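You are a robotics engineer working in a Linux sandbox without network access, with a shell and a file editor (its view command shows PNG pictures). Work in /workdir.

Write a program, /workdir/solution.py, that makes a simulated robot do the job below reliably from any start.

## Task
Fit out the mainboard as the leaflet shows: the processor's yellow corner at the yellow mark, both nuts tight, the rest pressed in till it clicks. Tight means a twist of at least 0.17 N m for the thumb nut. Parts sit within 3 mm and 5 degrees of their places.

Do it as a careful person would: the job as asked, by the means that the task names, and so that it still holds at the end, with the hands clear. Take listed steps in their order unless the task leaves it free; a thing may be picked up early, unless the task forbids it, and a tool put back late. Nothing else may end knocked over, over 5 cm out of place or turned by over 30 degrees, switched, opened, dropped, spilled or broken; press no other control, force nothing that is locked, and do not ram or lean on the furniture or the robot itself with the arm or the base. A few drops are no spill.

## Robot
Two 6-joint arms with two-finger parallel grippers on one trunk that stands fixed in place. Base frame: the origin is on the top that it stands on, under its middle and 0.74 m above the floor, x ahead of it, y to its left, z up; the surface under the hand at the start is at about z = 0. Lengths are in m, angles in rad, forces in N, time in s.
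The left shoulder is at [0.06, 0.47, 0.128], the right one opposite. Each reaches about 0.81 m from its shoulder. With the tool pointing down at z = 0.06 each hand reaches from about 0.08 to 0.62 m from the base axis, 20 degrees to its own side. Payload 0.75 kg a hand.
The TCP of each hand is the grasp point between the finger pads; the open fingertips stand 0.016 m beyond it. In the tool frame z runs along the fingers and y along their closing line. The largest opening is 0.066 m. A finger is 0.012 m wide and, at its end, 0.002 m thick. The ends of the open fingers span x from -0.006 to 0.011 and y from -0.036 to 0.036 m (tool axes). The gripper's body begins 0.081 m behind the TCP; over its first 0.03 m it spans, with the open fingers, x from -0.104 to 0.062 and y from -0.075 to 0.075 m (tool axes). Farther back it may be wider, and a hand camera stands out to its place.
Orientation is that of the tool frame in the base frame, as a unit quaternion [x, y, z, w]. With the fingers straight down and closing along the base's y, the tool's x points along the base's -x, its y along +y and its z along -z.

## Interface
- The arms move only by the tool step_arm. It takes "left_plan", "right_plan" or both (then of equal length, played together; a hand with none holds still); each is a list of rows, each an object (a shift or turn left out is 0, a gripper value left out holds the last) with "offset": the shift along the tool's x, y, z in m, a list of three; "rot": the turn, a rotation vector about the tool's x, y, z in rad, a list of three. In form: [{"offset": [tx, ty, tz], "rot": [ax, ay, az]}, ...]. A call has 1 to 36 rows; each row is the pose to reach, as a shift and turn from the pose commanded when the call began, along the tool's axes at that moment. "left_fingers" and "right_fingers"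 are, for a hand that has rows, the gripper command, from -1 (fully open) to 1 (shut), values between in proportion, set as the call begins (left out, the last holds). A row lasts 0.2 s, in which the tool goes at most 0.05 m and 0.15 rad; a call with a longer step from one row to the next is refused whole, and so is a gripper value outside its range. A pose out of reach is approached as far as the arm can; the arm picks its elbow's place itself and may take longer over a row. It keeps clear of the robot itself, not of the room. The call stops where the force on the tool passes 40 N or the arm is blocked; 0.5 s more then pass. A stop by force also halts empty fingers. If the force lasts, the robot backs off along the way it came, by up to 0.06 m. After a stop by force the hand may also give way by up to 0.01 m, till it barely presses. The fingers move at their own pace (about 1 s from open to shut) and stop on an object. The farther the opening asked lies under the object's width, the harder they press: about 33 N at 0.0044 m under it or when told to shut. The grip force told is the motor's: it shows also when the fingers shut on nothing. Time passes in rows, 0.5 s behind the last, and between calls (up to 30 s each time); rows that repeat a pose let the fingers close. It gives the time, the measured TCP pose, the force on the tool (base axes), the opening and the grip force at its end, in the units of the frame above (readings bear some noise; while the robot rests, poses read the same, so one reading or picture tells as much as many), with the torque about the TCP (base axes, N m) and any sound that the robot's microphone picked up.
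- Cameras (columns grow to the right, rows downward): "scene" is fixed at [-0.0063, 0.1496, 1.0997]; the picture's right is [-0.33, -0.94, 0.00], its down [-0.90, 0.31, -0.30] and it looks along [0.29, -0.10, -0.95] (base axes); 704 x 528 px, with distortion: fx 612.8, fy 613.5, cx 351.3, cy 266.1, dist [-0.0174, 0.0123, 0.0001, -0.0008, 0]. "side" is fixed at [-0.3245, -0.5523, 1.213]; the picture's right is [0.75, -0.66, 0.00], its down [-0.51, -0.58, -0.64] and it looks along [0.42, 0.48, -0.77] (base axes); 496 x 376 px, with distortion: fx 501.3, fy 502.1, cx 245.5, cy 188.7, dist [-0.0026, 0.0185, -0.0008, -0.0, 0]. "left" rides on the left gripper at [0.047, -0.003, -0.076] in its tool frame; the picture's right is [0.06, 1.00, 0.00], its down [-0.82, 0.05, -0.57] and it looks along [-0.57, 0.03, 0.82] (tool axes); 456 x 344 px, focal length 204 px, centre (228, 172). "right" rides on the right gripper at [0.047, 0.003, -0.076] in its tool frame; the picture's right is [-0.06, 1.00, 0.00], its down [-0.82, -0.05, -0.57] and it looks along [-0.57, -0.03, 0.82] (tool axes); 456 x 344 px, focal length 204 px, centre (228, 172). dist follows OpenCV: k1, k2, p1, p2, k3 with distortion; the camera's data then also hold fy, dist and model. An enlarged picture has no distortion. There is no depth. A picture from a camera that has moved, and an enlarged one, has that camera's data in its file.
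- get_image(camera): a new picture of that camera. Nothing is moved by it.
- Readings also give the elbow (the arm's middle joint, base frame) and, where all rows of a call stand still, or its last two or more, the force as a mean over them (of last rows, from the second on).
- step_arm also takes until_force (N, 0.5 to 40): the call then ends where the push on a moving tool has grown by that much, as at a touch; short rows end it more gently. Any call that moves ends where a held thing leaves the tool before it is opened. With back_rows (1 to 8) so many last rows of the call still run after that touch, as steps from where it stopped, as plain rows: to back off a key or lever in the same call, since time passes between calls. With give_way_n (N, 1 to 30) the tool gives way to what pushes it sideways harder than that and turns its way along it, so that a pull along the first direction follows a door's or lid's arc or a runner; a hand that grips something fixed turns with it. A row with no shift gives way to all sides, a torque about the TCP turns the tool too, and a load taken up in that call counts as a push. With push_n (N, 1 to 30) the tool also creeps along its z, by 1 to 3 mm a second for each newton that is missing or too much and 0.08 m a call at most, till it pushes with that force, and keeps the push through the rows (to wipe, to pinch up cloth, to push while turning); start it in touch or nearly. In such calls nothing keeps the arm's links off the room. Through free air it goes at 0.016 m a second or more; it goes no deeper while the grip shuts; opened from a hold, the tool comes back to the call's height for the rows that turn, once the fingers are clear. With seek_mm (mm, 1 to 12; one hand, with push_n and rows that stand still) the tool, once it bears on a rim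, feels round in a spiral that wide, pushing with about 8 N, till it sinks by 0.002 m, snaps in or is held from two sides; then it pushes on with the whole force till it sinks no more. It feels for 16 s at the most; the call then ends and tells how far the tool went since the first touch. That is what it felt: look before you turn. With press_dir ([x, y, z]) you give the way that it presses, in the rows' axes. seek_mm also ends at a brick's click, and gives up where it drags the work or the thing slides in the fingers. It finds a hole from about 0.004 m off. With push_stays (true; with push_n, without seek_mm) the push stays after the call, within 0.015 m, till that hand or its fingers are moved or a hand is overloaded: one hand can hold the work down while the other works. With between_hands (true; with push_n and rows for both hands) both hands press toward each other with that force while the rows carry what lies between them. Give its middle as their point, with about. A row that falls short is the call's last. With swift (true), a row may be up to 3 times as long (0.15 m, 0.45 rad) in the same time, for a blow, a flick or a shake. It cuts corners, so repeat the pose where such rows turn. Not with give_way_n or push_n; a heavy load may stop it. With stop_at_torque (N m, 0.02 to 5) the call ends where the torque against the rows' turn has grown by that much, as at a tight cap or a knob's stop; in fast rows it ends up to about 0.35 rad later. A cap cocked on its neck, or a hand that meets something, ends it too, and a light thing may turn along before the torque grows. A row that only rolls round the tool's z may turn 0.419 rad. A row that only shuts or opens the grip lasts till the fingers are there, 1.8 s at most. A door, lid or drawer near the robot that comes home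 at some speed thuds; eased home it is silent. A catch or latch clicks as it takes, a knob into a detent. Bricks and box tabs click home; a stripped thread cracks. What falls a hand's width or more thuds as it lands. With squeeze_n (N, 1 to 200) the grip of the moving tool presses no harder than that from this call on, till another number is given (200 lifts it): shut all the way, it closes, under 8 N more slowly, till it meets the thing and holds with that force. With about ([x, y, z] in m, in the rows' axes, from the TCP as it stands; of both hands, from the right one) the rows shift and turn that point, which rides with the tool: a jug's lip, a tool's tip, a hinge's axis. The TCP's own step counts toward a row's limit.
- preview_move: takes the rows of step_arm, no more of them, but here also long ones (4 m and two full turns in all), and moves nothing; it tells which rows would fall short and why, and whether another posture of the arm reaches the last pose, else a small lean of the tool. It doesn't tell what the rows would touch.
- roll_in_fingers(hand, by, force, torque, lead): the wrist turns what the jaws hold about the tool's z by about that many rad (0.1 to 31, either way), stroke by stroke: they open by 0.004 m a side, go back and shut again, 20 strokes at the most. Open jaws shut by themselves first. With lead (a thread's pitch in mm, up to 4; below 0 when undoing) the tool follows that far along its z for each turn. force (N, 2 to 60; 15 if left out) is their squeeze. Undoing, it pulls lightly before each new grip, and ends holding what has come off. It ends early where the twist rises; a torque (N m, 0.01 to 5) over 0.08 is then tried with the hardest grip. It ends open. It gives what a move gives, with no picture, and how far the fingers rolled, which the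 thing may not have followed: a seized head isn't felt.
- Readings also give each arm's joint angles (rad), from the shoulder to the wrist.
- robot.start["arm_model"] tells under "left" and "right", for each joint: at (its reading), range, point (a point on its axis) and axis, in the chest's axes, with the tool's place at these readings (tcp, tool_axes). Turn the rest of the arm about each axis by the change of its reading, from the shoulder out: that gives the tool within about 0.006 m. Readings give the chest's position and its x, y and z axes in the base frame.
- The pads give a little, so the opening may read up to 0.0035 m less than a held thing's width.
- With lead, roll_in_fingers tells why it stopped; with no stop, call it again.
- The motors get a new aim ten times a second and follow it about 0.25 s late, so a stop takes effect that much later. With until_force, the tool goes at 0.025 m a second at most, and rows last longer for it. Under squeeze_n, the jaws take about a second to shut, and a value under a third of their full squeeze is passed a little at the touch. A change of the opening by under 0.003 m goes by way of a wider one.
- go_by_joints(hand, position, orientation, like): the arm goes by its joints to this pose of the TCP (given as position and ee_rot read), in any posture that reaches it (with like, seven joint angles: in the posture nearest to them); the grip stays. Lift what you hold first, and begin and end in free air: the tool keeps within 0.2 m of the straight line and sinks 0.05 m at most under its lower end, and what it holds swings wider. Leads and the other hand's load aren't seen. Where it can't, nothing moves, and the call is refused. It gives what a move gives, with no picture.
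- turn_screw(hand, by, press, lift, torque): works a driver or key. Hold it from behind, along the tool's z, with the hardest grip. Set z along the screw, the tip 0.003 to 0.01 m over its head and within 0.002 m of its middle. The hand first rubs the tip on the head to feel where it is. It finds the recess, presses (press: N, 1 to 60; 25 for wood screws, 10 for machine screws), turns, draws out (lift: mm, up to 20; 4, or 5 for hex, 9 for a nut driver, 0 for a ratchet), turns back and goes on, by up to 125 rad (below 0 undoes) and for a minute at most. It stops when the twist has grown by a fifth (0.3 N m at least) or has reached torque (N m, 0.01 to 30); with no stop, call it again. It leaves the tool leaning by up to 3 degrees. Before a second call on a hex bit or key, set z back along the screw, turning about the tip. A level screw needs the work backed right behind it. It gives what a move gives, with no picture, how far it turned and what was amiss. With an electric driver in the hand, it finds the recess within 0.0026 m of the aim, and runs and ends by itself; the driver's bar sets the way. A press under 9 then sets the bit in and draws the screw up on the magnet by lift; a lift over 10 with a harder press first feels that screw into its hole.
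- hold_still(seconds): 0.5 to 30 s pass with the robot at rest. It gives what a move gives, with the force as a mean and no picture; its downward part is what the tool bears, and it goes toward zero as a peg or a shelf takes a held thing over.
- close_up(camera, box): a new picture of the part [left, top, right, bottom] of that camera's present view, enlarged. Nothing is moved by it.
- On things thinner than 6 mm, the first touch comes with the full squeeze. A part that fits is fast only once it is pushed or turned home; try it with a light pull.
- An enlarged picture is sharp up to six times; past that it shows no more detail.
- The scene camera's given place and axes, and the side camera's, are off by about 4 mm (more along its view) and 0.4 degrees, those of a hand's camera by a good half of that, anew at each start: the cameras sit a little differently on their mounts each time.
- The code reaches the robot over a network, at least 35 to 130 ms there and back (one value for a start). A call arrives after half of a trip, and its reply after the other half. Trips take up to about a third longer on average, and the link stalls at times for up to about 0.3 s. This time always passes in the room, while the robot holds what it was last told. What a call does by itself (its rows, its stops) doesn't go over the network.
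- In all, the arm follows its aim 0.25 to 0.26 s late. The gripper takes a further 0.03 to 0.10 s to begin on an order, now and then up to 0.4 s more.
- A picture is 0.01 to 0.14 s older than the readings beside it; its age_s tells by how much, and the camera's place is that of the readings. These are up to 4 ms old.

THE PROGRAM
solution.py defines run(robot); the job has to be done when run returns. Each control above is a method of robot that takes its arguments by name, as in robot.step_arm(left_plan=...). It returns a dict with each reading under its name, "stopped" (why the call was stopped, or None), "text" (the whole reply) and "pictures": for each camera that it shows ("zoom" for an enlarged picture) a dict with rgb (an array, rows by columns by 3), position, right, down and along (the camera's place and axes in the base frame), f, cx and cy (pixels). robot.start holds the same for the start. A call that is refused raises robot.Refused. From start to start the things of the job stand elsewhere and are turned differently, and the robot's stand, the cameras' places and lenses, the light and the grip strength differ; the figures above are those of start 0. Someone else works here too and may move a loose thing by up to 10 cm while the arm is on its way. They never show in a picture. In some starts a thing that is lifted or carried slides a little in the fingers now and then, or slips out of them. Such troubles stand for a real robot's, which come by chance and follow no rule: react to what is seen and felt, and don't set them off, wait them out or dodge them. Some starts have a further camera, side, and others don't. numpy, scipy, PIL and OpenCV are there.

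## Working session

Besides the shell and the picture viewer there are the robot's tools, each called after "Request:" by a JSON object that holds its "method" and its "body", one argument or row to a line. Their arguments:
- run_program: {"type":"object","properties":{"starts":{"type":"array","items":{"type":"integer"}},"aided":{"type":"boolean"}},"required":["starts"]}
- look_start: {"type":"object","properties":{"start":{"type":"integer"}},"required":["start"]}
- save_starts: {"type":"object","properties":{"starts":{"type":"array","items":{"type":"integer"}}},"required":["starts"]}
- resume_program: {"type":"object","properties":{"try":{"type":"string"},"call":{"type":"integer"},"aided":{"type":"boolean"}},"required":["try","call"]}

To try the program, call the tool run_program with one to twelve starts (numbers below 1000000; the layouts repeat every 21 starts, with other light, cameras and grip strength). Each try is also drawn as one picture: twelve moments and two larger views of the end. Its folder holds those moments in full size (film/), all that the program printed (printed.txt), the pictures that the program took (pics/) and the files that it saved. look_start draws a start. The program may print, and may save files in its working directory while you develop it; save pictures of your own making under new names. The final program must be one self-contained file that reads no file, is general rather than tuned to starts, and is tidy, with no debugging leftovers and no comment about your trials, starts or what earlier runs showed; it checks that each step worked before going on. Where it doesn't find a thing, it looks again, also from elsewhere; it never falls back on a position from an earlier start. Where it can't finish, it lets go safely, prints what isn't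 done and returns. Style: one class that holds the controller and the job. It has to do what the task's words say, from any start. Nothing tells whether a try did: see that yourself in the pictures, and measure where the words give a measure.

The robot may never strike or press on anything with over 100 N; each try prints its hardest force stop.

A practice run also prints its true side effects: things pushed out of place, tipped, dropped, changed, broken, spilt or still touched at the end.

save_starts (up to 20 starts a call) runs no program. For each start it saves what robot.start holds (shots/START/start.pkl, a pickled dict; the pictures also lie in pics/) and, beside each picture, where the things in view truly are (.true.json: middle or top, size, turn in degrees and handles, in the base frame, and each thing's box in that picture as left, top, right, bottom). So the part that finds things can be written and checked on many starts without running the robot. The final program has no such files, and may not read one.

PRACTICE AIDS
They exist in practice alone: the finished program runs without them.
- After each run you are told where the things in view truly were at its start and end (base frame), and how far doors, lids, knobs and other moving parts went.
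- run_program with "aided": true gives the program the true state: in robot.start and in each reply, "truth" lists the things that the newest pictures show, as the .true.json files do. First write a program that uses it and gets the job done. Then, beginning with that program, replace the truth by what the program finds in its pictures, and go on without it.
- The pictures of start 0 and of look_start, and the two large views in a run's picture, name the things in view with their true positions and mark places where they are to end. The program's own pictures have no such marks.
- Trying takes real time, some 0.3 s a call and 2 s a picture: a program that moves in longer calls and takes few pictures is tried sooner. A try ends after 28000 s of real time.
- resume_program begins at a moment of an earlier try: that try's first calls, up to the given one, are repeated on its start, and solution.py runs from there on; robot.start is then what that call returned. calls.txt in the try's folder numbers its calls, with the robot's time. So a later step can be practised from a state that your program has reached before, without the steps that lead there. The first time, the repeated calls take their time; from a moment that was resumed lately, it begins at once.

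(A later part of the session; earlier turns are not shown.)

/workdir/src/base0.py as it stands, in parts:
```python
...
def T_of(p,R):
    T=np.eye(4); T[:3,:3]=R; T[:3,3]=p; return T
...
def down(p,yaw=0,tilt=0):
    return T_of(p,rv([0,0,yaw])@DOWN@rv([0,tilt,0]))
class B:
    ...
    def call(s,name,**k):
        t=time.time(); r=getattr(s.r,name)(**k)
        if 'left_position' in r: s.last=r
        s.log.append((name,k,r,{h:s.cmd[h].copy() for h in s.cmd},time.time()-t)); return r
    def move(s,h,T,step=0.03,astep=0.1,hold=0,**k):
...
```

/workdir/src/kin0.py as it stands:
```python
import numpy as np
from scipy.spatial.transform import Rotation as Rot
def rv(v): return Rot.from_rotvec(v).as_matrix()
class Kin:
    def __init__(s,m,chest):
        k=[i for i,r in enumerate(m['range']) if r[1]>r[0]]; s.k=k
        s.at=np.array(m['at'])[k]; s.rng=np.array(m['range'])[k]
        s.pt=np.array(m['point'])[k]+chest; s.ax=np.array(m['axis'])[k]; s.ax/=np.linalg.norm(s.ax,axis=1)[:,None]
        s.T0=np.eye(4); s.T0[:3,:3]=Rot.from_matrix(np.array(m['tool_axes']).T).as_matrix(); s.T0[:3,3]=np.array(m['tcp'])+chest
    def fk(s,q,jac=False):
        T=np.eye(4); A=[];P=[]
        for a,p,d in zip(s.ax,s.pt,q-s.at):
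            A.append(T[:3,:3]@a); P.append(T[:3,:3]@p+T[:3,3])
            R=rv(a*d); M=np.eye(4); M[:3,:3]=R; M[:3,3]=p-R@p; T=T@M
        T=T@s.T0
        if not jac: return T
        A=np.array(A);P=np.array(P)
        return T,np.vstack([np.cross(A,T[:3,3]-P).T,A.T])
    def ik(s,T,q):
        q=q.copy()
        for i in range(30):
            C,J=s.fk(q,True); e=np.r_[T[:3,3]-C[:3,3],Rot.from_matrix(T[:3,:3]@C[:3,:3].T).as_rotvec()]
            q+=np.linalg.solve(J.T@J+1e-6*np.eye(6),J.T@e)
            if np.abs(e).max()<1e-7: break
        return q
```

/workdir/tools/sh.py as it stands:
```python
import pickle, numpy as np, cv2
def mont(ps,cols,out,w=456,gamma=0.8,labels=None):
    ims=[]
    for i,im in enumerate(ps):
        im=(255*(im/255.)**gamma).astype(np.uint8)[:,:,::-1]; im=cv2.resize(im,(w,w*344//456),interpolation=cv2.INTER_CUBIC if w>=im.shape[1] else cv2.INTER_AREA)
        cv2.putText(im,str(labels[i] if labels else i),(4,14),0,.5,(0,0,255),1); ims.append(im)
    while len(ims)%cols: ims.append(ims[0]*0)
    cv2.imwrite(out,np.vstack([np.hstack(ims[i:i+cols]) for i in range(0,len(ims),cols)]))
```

View /tmp/a.png

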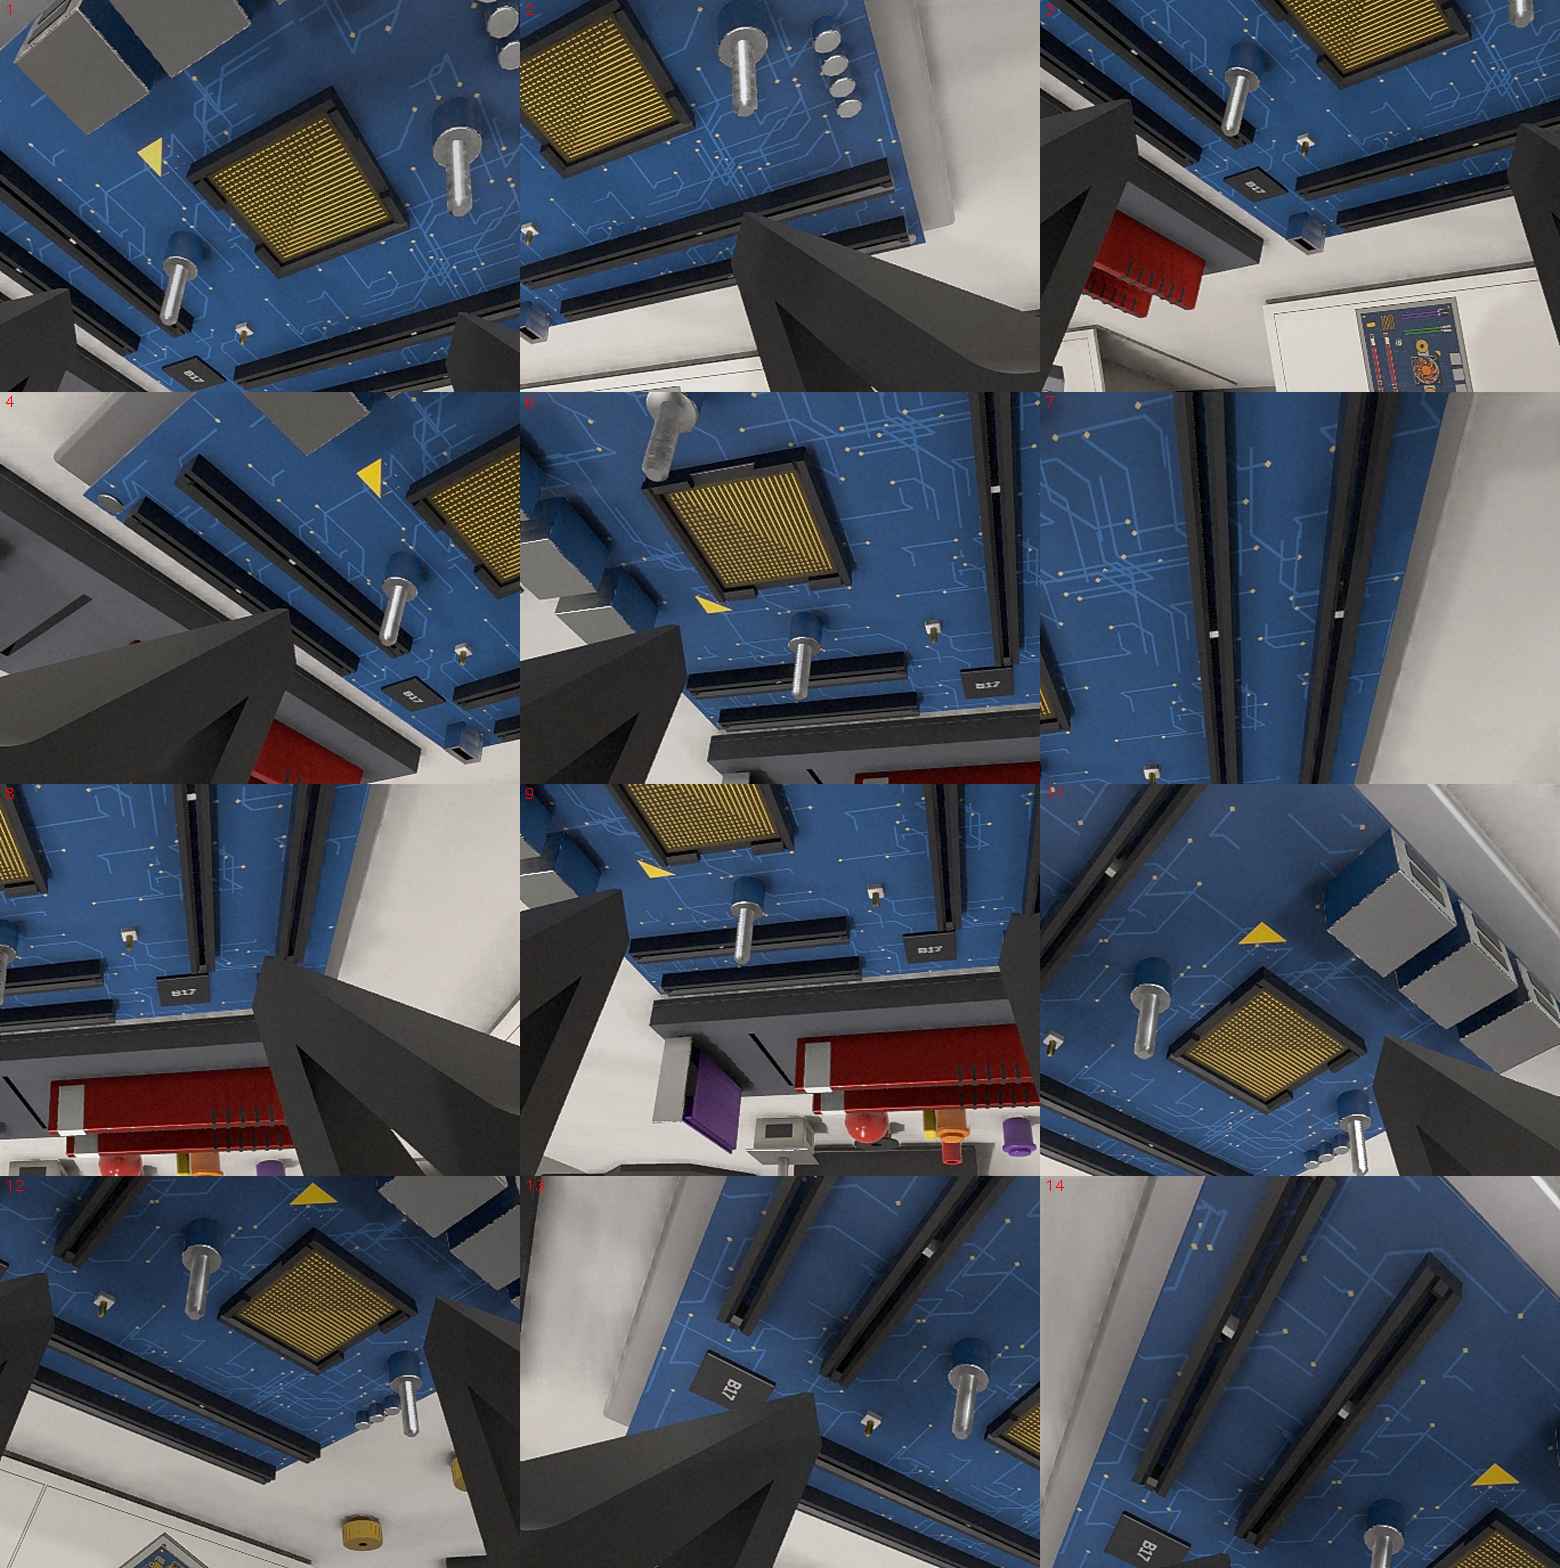

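View /tmp/b.png

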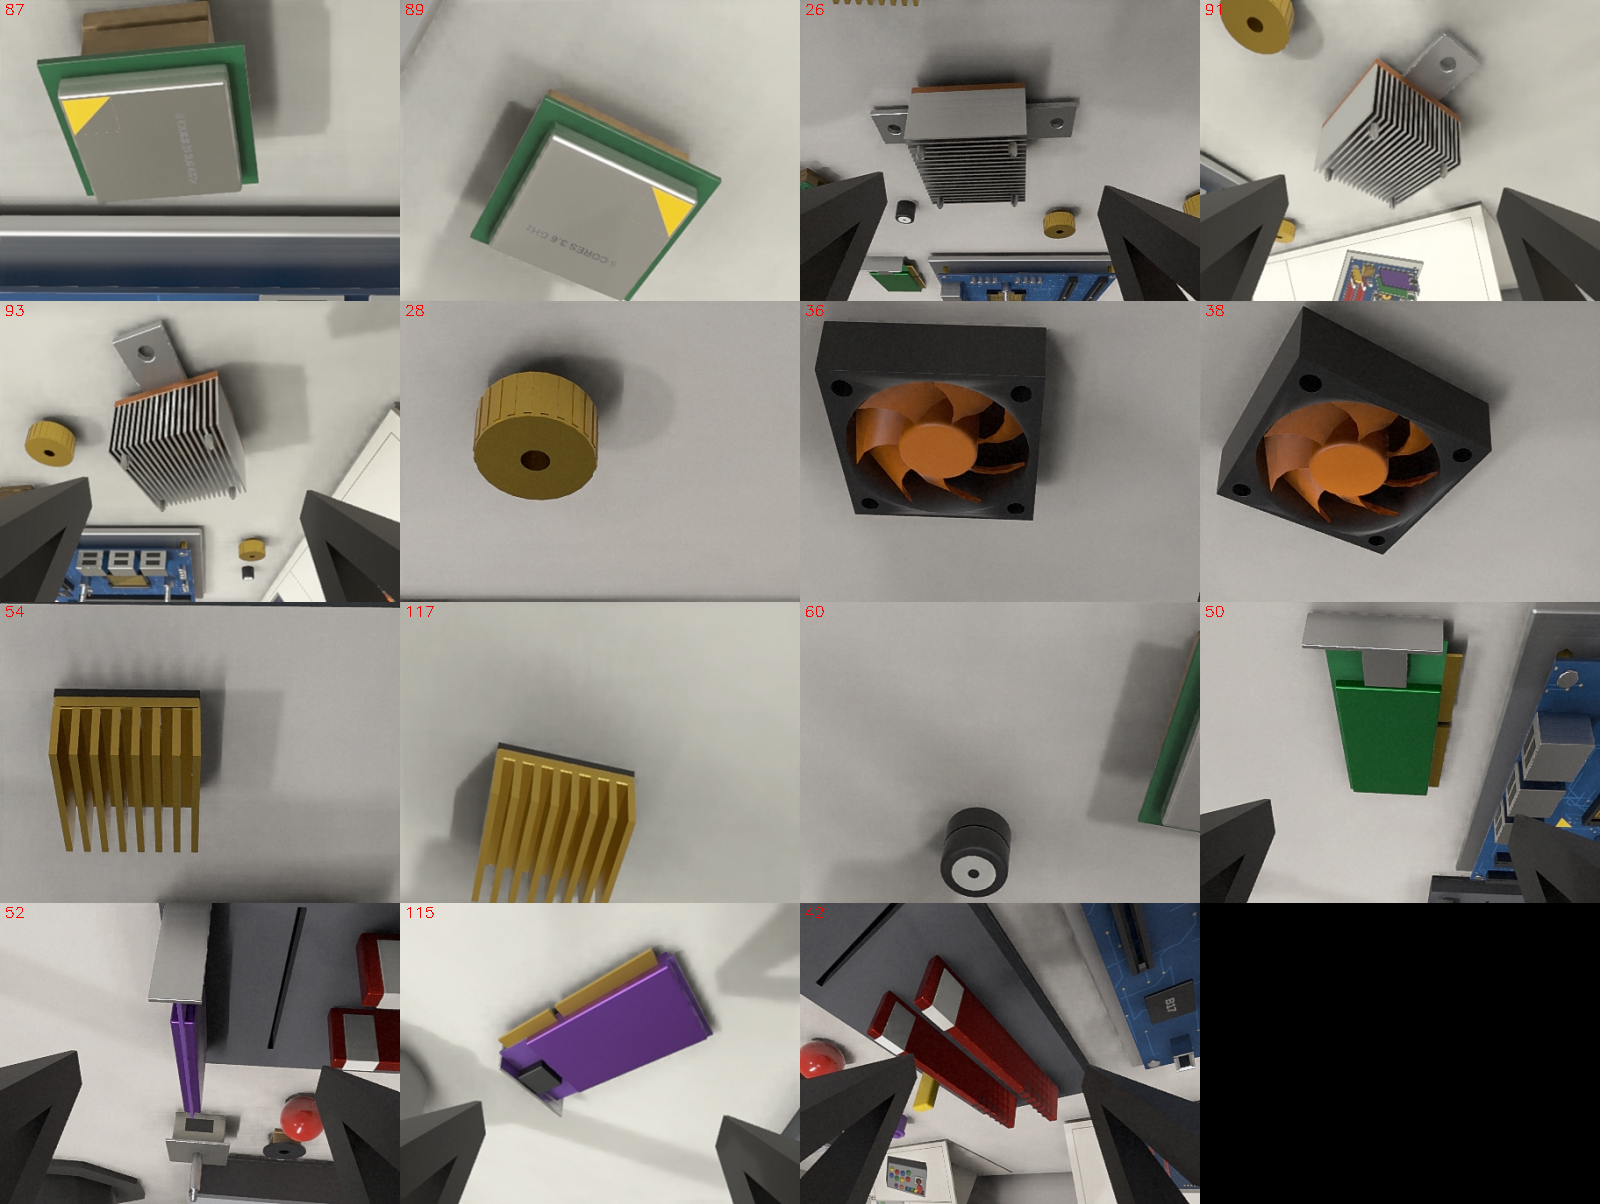

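```bash
cd /workdir
cat src/base0.py src/kin0.py > solution.py; cat >> solution.py <<'E'
def proj(p,X):
    d=np.array(X)-p['position']; z=d@p['along']
    return np.array([p['cx']+p['f']*(d@p['right'])/z,p['cy']+p['f']*(d@p['down'])/z])
def run(robot):
    b=B(robot); b.show=lambda h:None; h='left'
    def gb(T,h='left'):
        r=b.call('go_by_joints',hand=h,position=list(T[:3,3]),orientation=list(Rot.from_matrix(T[:3,:3]).as_quat())); b.cmd[h]=T.copy(); return r
    b.move('right',down([0.3,-0.47,0.3]),step=0.05); shots=[]
    rd=lambda:{k:v for k,v in b.last.items() if k.startswith(h)}
    sc=robot.start['pictures']['scene']; P=np.array([0.33,0.03,0.33]); z=np.array([0.35,-0.93,0])
    d=P-z*0.04-sc['position']; d/=np.linalg.norm(d); z-=d*(z@d); z/=np.linalg.norm(z)
    for x in (d,np.cross(d,z),-d,-np.cross(d,z)):
        T=T_of(P,np.array([x,np.cross(z,x),z]).T)
        try: gb(T)
        except robot.Refused: continue
        for f in (-1,0.7):
            b.move(h,T,hold=5,left_fingers=f)
            for back,w in ((0.1,200),(0.03,80)):
                u=proj(sc,P-z*back); u=np.clip(u,[w,w*.75],[704-w,528-w*.75])
                shots.append(('scene',None,'grip',robot.close_up(camera='scene',box=[u[0]-w,u[1]-w*.75,u[0]+w,u[1]+w*.75])['pictures']['zoom'],rd()))
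    for h in ('left','right'):
        gb(down([0.17,0.2 if h=='left' else -0.25,0.10],-1.5 if h=='left' else 1.5),h)
        for f in (-1,-0.5,0,0.5,0.8,1):
            b.move(h,b.cmd[h],hold=5,**{h+'_fingers':f})
            shots.append((h,None,'full',robot.get_image(camera=h)['pictures'][h],rd()))
            shots.append((h,None,'z',robot.close_up(camera=h,box=[114,90,342,262])['pictures']['zoom'],rd()))
        gb(down([0.25,0.4 if h=='left' else -0.4,0.25]),h)
    pickle.dump(shots,open('shots.pkl','wb'))
E
```

```text
(no output)
```

Request:
{"method": "run_program", "body": {
  "starts": [7],
  "aided": true
}}

```text
start 7: the program ran to its end; ended at 37 s after 45 calls; force stops 0; side effects: none; picture: runs/008_start7/film.png
truly, at the start (base frame, m): mainboard test rig middle [0.33, 0.17, 0.026], turned -90.0 degrees; processor middle [0.303, 0.368, 0.017], turned -126.0 degrees; processor cooler middle [0.137, 0.108, 0.021], turned 42.0 degrees; thumb nut middle [0.383, 0.35, 0.008], turned -132.0 degrees; thumb nut middle [0.293, 0.428, 0.008], turned 119.0 degrees; cooler fan middle [0.497, 0.454, 0.008], turned -167.0 degrees; memory module middle [0.412, -0.016, 0.028], turned -91.0 degrees; memory module middle [0.411, -0.056, 0.028], turned -91.0 degrees; network card middle [0.222, -0.09, 0.006], turned -120.0 degrees; sound card middle [0.461, 0.095, 0.011], turned -80.0 degrees; chip heat sink middle [0.174, 0.339, 0.008], turned 6.0 degrees; boot stick middle [0.41, -0.092, 0.029], turned -91.0 degrees; beeper middle [0.474, 0.179, 0.007], turned -134.0 degrees; card holder middle [0.381, -0.045, 0.008], turned -91.0 degrees; ball top middle [0.33, -0.175, 0.016], turned -90.0 degrees; small orange button middle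 [0.395, -0.185, 0.015], turned -90.0 degrees
truly, at the end (base frame, m): mainboard test rig middle [0.33, 0.17, 0.026], turned -90.0 degrees; processor middle [0.303, 0.368, 0.017], turned -126.0 degrees; processor cooler middle [0.137, 0.108, 0.021], turned 42.0 degrees; thumb nut middle [0.383, 0.35, 0.008], turned -132.0 degrees; thumb nut middle [0.293, 0.428, 0.008], turned 119.0 degrees; cooler fan middle [0.497, 0.454, 0.008], turned -167.0 degrees; memory module middle [0.412, -0.016, 0.028], turned -91.0 degrees; memory module middle [0.411, -0.056, 0.028], turned -91.0 degrees; network card middle [0.222, -0.09, 0.006], turned -120.0 degrees; sound card middle [0.461, 0.095, 0.011], turned -80.0 degrees; chip heat sink middle [0.174, 0.339, 0.008], turned 6.0 degrees; boot stick middle [0.41, -0.092, 0.029], turned -91.0 degrees; beeper middle [0.474, 0.179, 0.007], turned -134.0 degrees; arcade stick case middle [0.33, -0.44, 0.026], turned -90.0 degrees; processor rest middle [0.303, 0.368, 0.007], turned -126.0 degrees; joystick unit middle [0.25, -0.23, 0.037], turned -90.0 degrees
```

```bash
cd /workdir; cat > /tmp/a.py <<'E'
import sys; sys.path.insert(0,'tools')
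from sh import *
from rect import proj
from scipy.spatial.transform import Rotation as Rot
S=pickle.load(open('runs/008_start7/shots.pkl','rb'))
print(len(S),[s[0] for s in S])
ims=[]
for i in (0,4,3,7):
    _,_,_,p,r=S[i]; R=Rot.from_quat(r['left_ee_rot']).as_matrix(); P=np.array(r['left_position'])
    ax=1 if i<4 else 0
    res=0.0005 if i%2==0 else 0.0002
    a=(np.arange(700)-350)*res; z=(np.arange(600)-(520 if i%2==0 else 470))*res; A,Z=np.meshgrid(a,z)
    u=proj(p,P+A[...,None]*R[:,ax]+Z[...,None]*R[:,2]).astype(np.float32)
    im=cv2.remap(p['rgb'],u[...,0],u[...,1],cv2.INTER_CUBIC); im=(255*(im/255.)**0.55).astype(np.uint8)[:,:,::-1].copy()
    st=0.02 if i%2==0 else 0.01; o=im.copy()
    for k in range(-20,20):
        x=int(350+k*st/res); y=int((k*st-z[0])/res); cv2.line(o,(x,0),(x,600),(0,255,255)); cv2.line(o,(0,y),(700,y),(0,255,255))
    im=cv2.addWeighted(im,.8,o,.2,0)
    for k in range(-20,20):
        x=int(350+k*st/res); y=int((k*st-z[0])/res); cv2.putText(im,'%d'%round(k*st*1e3),(x-8,12),0,.4,(0,0,255)); cv2.putText(im,'%d'%round(k*st*1e3),(0,y+4),0,.4,(0,0,255))
    ims.append(im); print(r['left_opening'])
cv2.imwrite('/tmp/a.png',np.vstack([np.hstack(ims[:2]),np.hstack(ims[2:])]))
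E
python3 /tmp/a.py
```

```text
24 ['left', 'left', 'left', 'left', 'left', 'left', 'left', 'left', 'left', 'left', 'left', 'left', 'right', 'right', 'right', 'right', 'right', 'right', 'right', 'right', 'right', 'right', 'right', 'right']
0.066
0.033
0.05
0.0159
```

View /tmp/a.png

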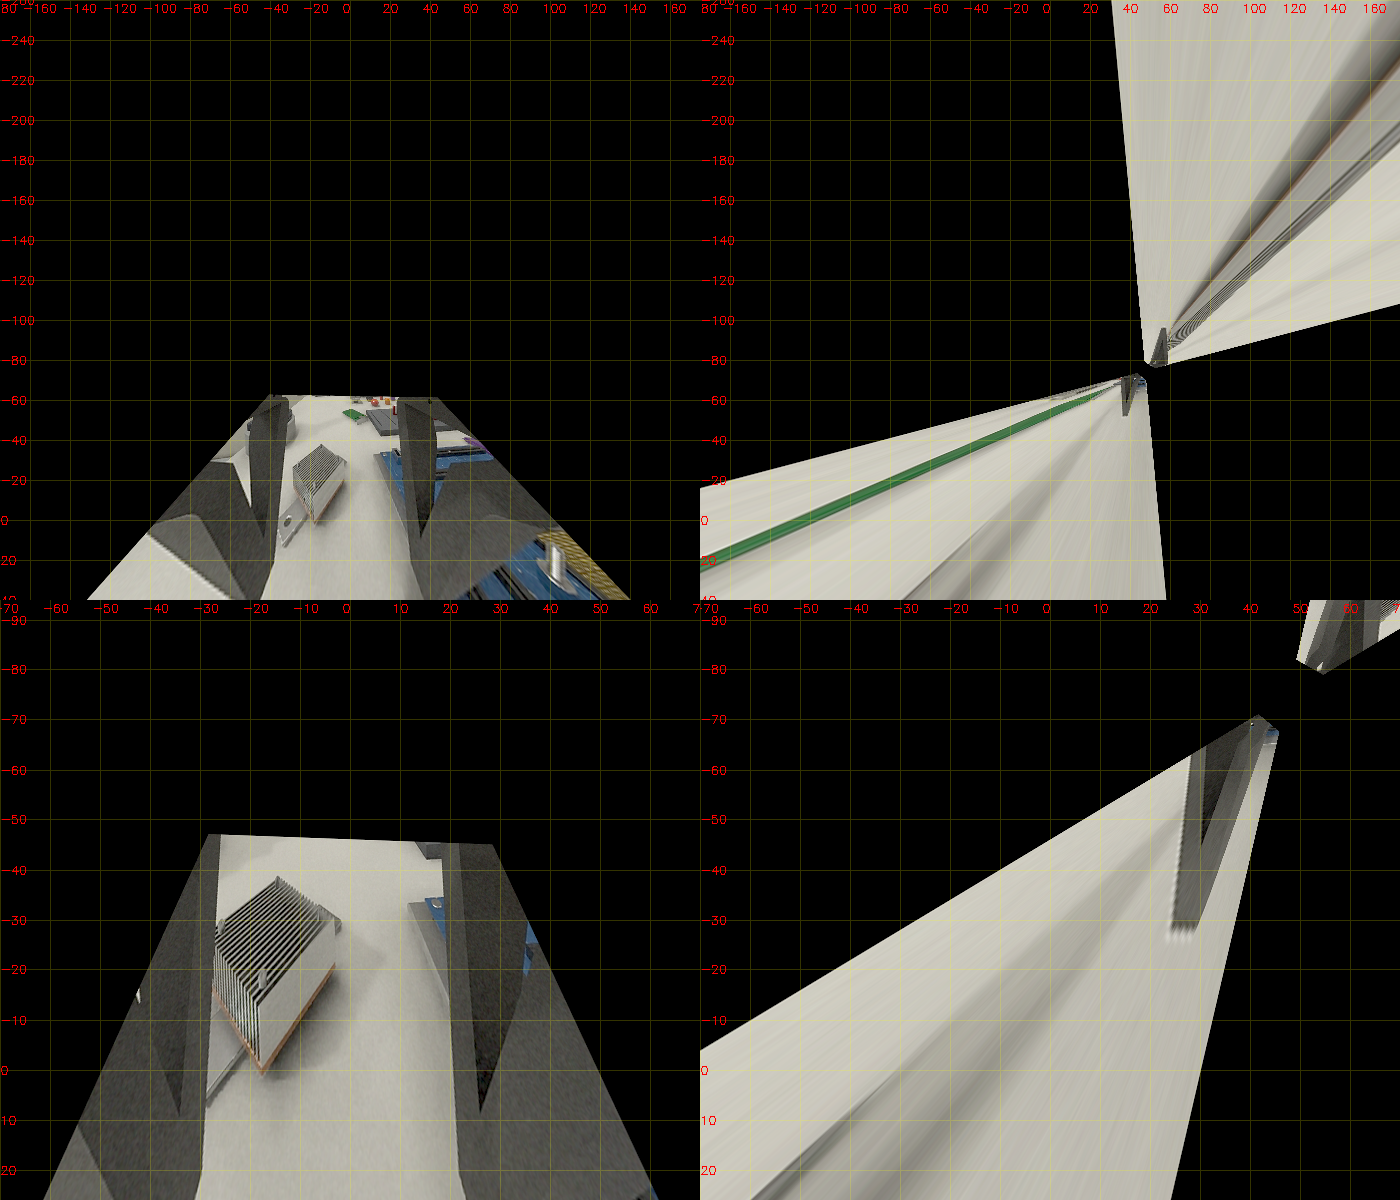

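```bash
cd /workdir; python3 - <<'E'
s=open('solution.py').read()
s=s.replace("""    for x in (d,np.cross(d,z),-d,-np.cross(d,z)):
        T=T_of(P,np.array([x,np.cross(z,x),z]).T)
        try: gb(T)
        except robot.Refused: continue
""","""    b.move(h,down([0.3,0.15,0.3],-1.2))
    for x in (d,np.cross(d,z)):
        T=T_of(P,np.array([x,np.cross(z,x),z]).T)
        b.move(h,T)
""")
s=s.replace("for h in ('left','right'):\n        gb(down([0.17","for h in ():\n        gb(down([0.17")
open('solution.py','w').write(s)
E
sed -i 's/008_start7/009_start7/' /tmp/a.py
```

```text
(no output)
```

Request:
{"method": "run_program", "body": {
  "starts": [7],
  "aided": true
}}

```text
start 7: the program ran to its end; ended at 24 s after 16 calls; force stops 0; side effects: none; picture: runs/009_start7/film.png
truly, at the start (base frame, m): mainboard test rig middle [0.33, 0.17, 0.026], turned -90.0 degrees; processor middle [0.303, 0.368, 0.017], turned -126.0 degrees; processor cooler middle [0.137, 0.108, 0.021], turned 42.0 degrees; thumb nut middle [0.383, 0.35, 0.008], turned -132.0 degrees; thumb nut middle [0.293, 0.428, 0.008], turned 119.0 degrees; cooler fan middle [0.497, 0.454, 0.008], turned -167.0 degrees; memory module middle [0.412, -0.016, 0.028], turned -91.0 degrees; memory module middle [0.411, -0.056, 0.028], turned -91.0 degrees; network card middle [0.222, -0.09, 0.006], turned -120.0 degrees; sound card middle [0.461, 0.095, 0.011], turned -80.0 degrees; chip heat sink middle [0.174, 0.339, 0.008], turned 6.0 degrees; boot stick middle [0.41, -0.092, 0.029], turned -91.0 degrees; beeper middle [0.474, 0.179, 0.007], turned -134.0 degrees; card holder middle [0.381, -0.045, 0.008], turned -91.0 degrees; ball top middle [0.33, -0.175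, 0.016], turned -90.0 degrees; small orange button middle [0.395, -0.185, 0.015], turned -90.0 degrees
truly, at the end (base frame, m): mainboard test rig middle [0.33, 0.17, 0.026], turned -90.0 degrees; processor middle [0.303, 0.368, 0.017], turned -126.0 degrees; processor cooler middle [0.137, 0.108, 0.021], turned 42.0 degrees; thumb nut middle [0.383, 0.35, 0.008], turned -132.0 degrees; thumb nut middle [0.293, 0.428, 0.008], turned 119.0 degrees; cooler fan middle [0.497, 0.454, 0.008], turned -167.0 degrees; memory module middle [0.412, -0.016, 0.028], turned -91.0 degrees; memory module middle [0.411, -0.056, 0.028], turned -91.0 degrees; network card middle [0.222, -0.09, 0.006], turned -120.0 degrees; sound card middle [0.461, 0.095, 0.011], turned -80.0 degrees; chip heat sink middle [0.174, 0.339, 0.008], turned 6.0 degrees; boot stick middle [0.41, -0.092, 0.029], turned -91.0 degrees; beeper middle [0.474, 0.179, 0.007], turned -134.0 degrees; arcade stick case middle [0.33, -0.44, 0.026], turned -90.0 degrees; card holder middle [0.381, -0.045, 0.008], turned -91.0 degrees; dust washer middle [0.33, -0.245, 0.015], turned -90.0 degrees
```

```bash
cd /workdir; python3 /tmp/a.py
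```

```text
8 ['scene', 'scene', 'scene', 'scene', 'scene', 'scene', 'scene', 'scene']
0.066
0.066
0.01
0.0093
```

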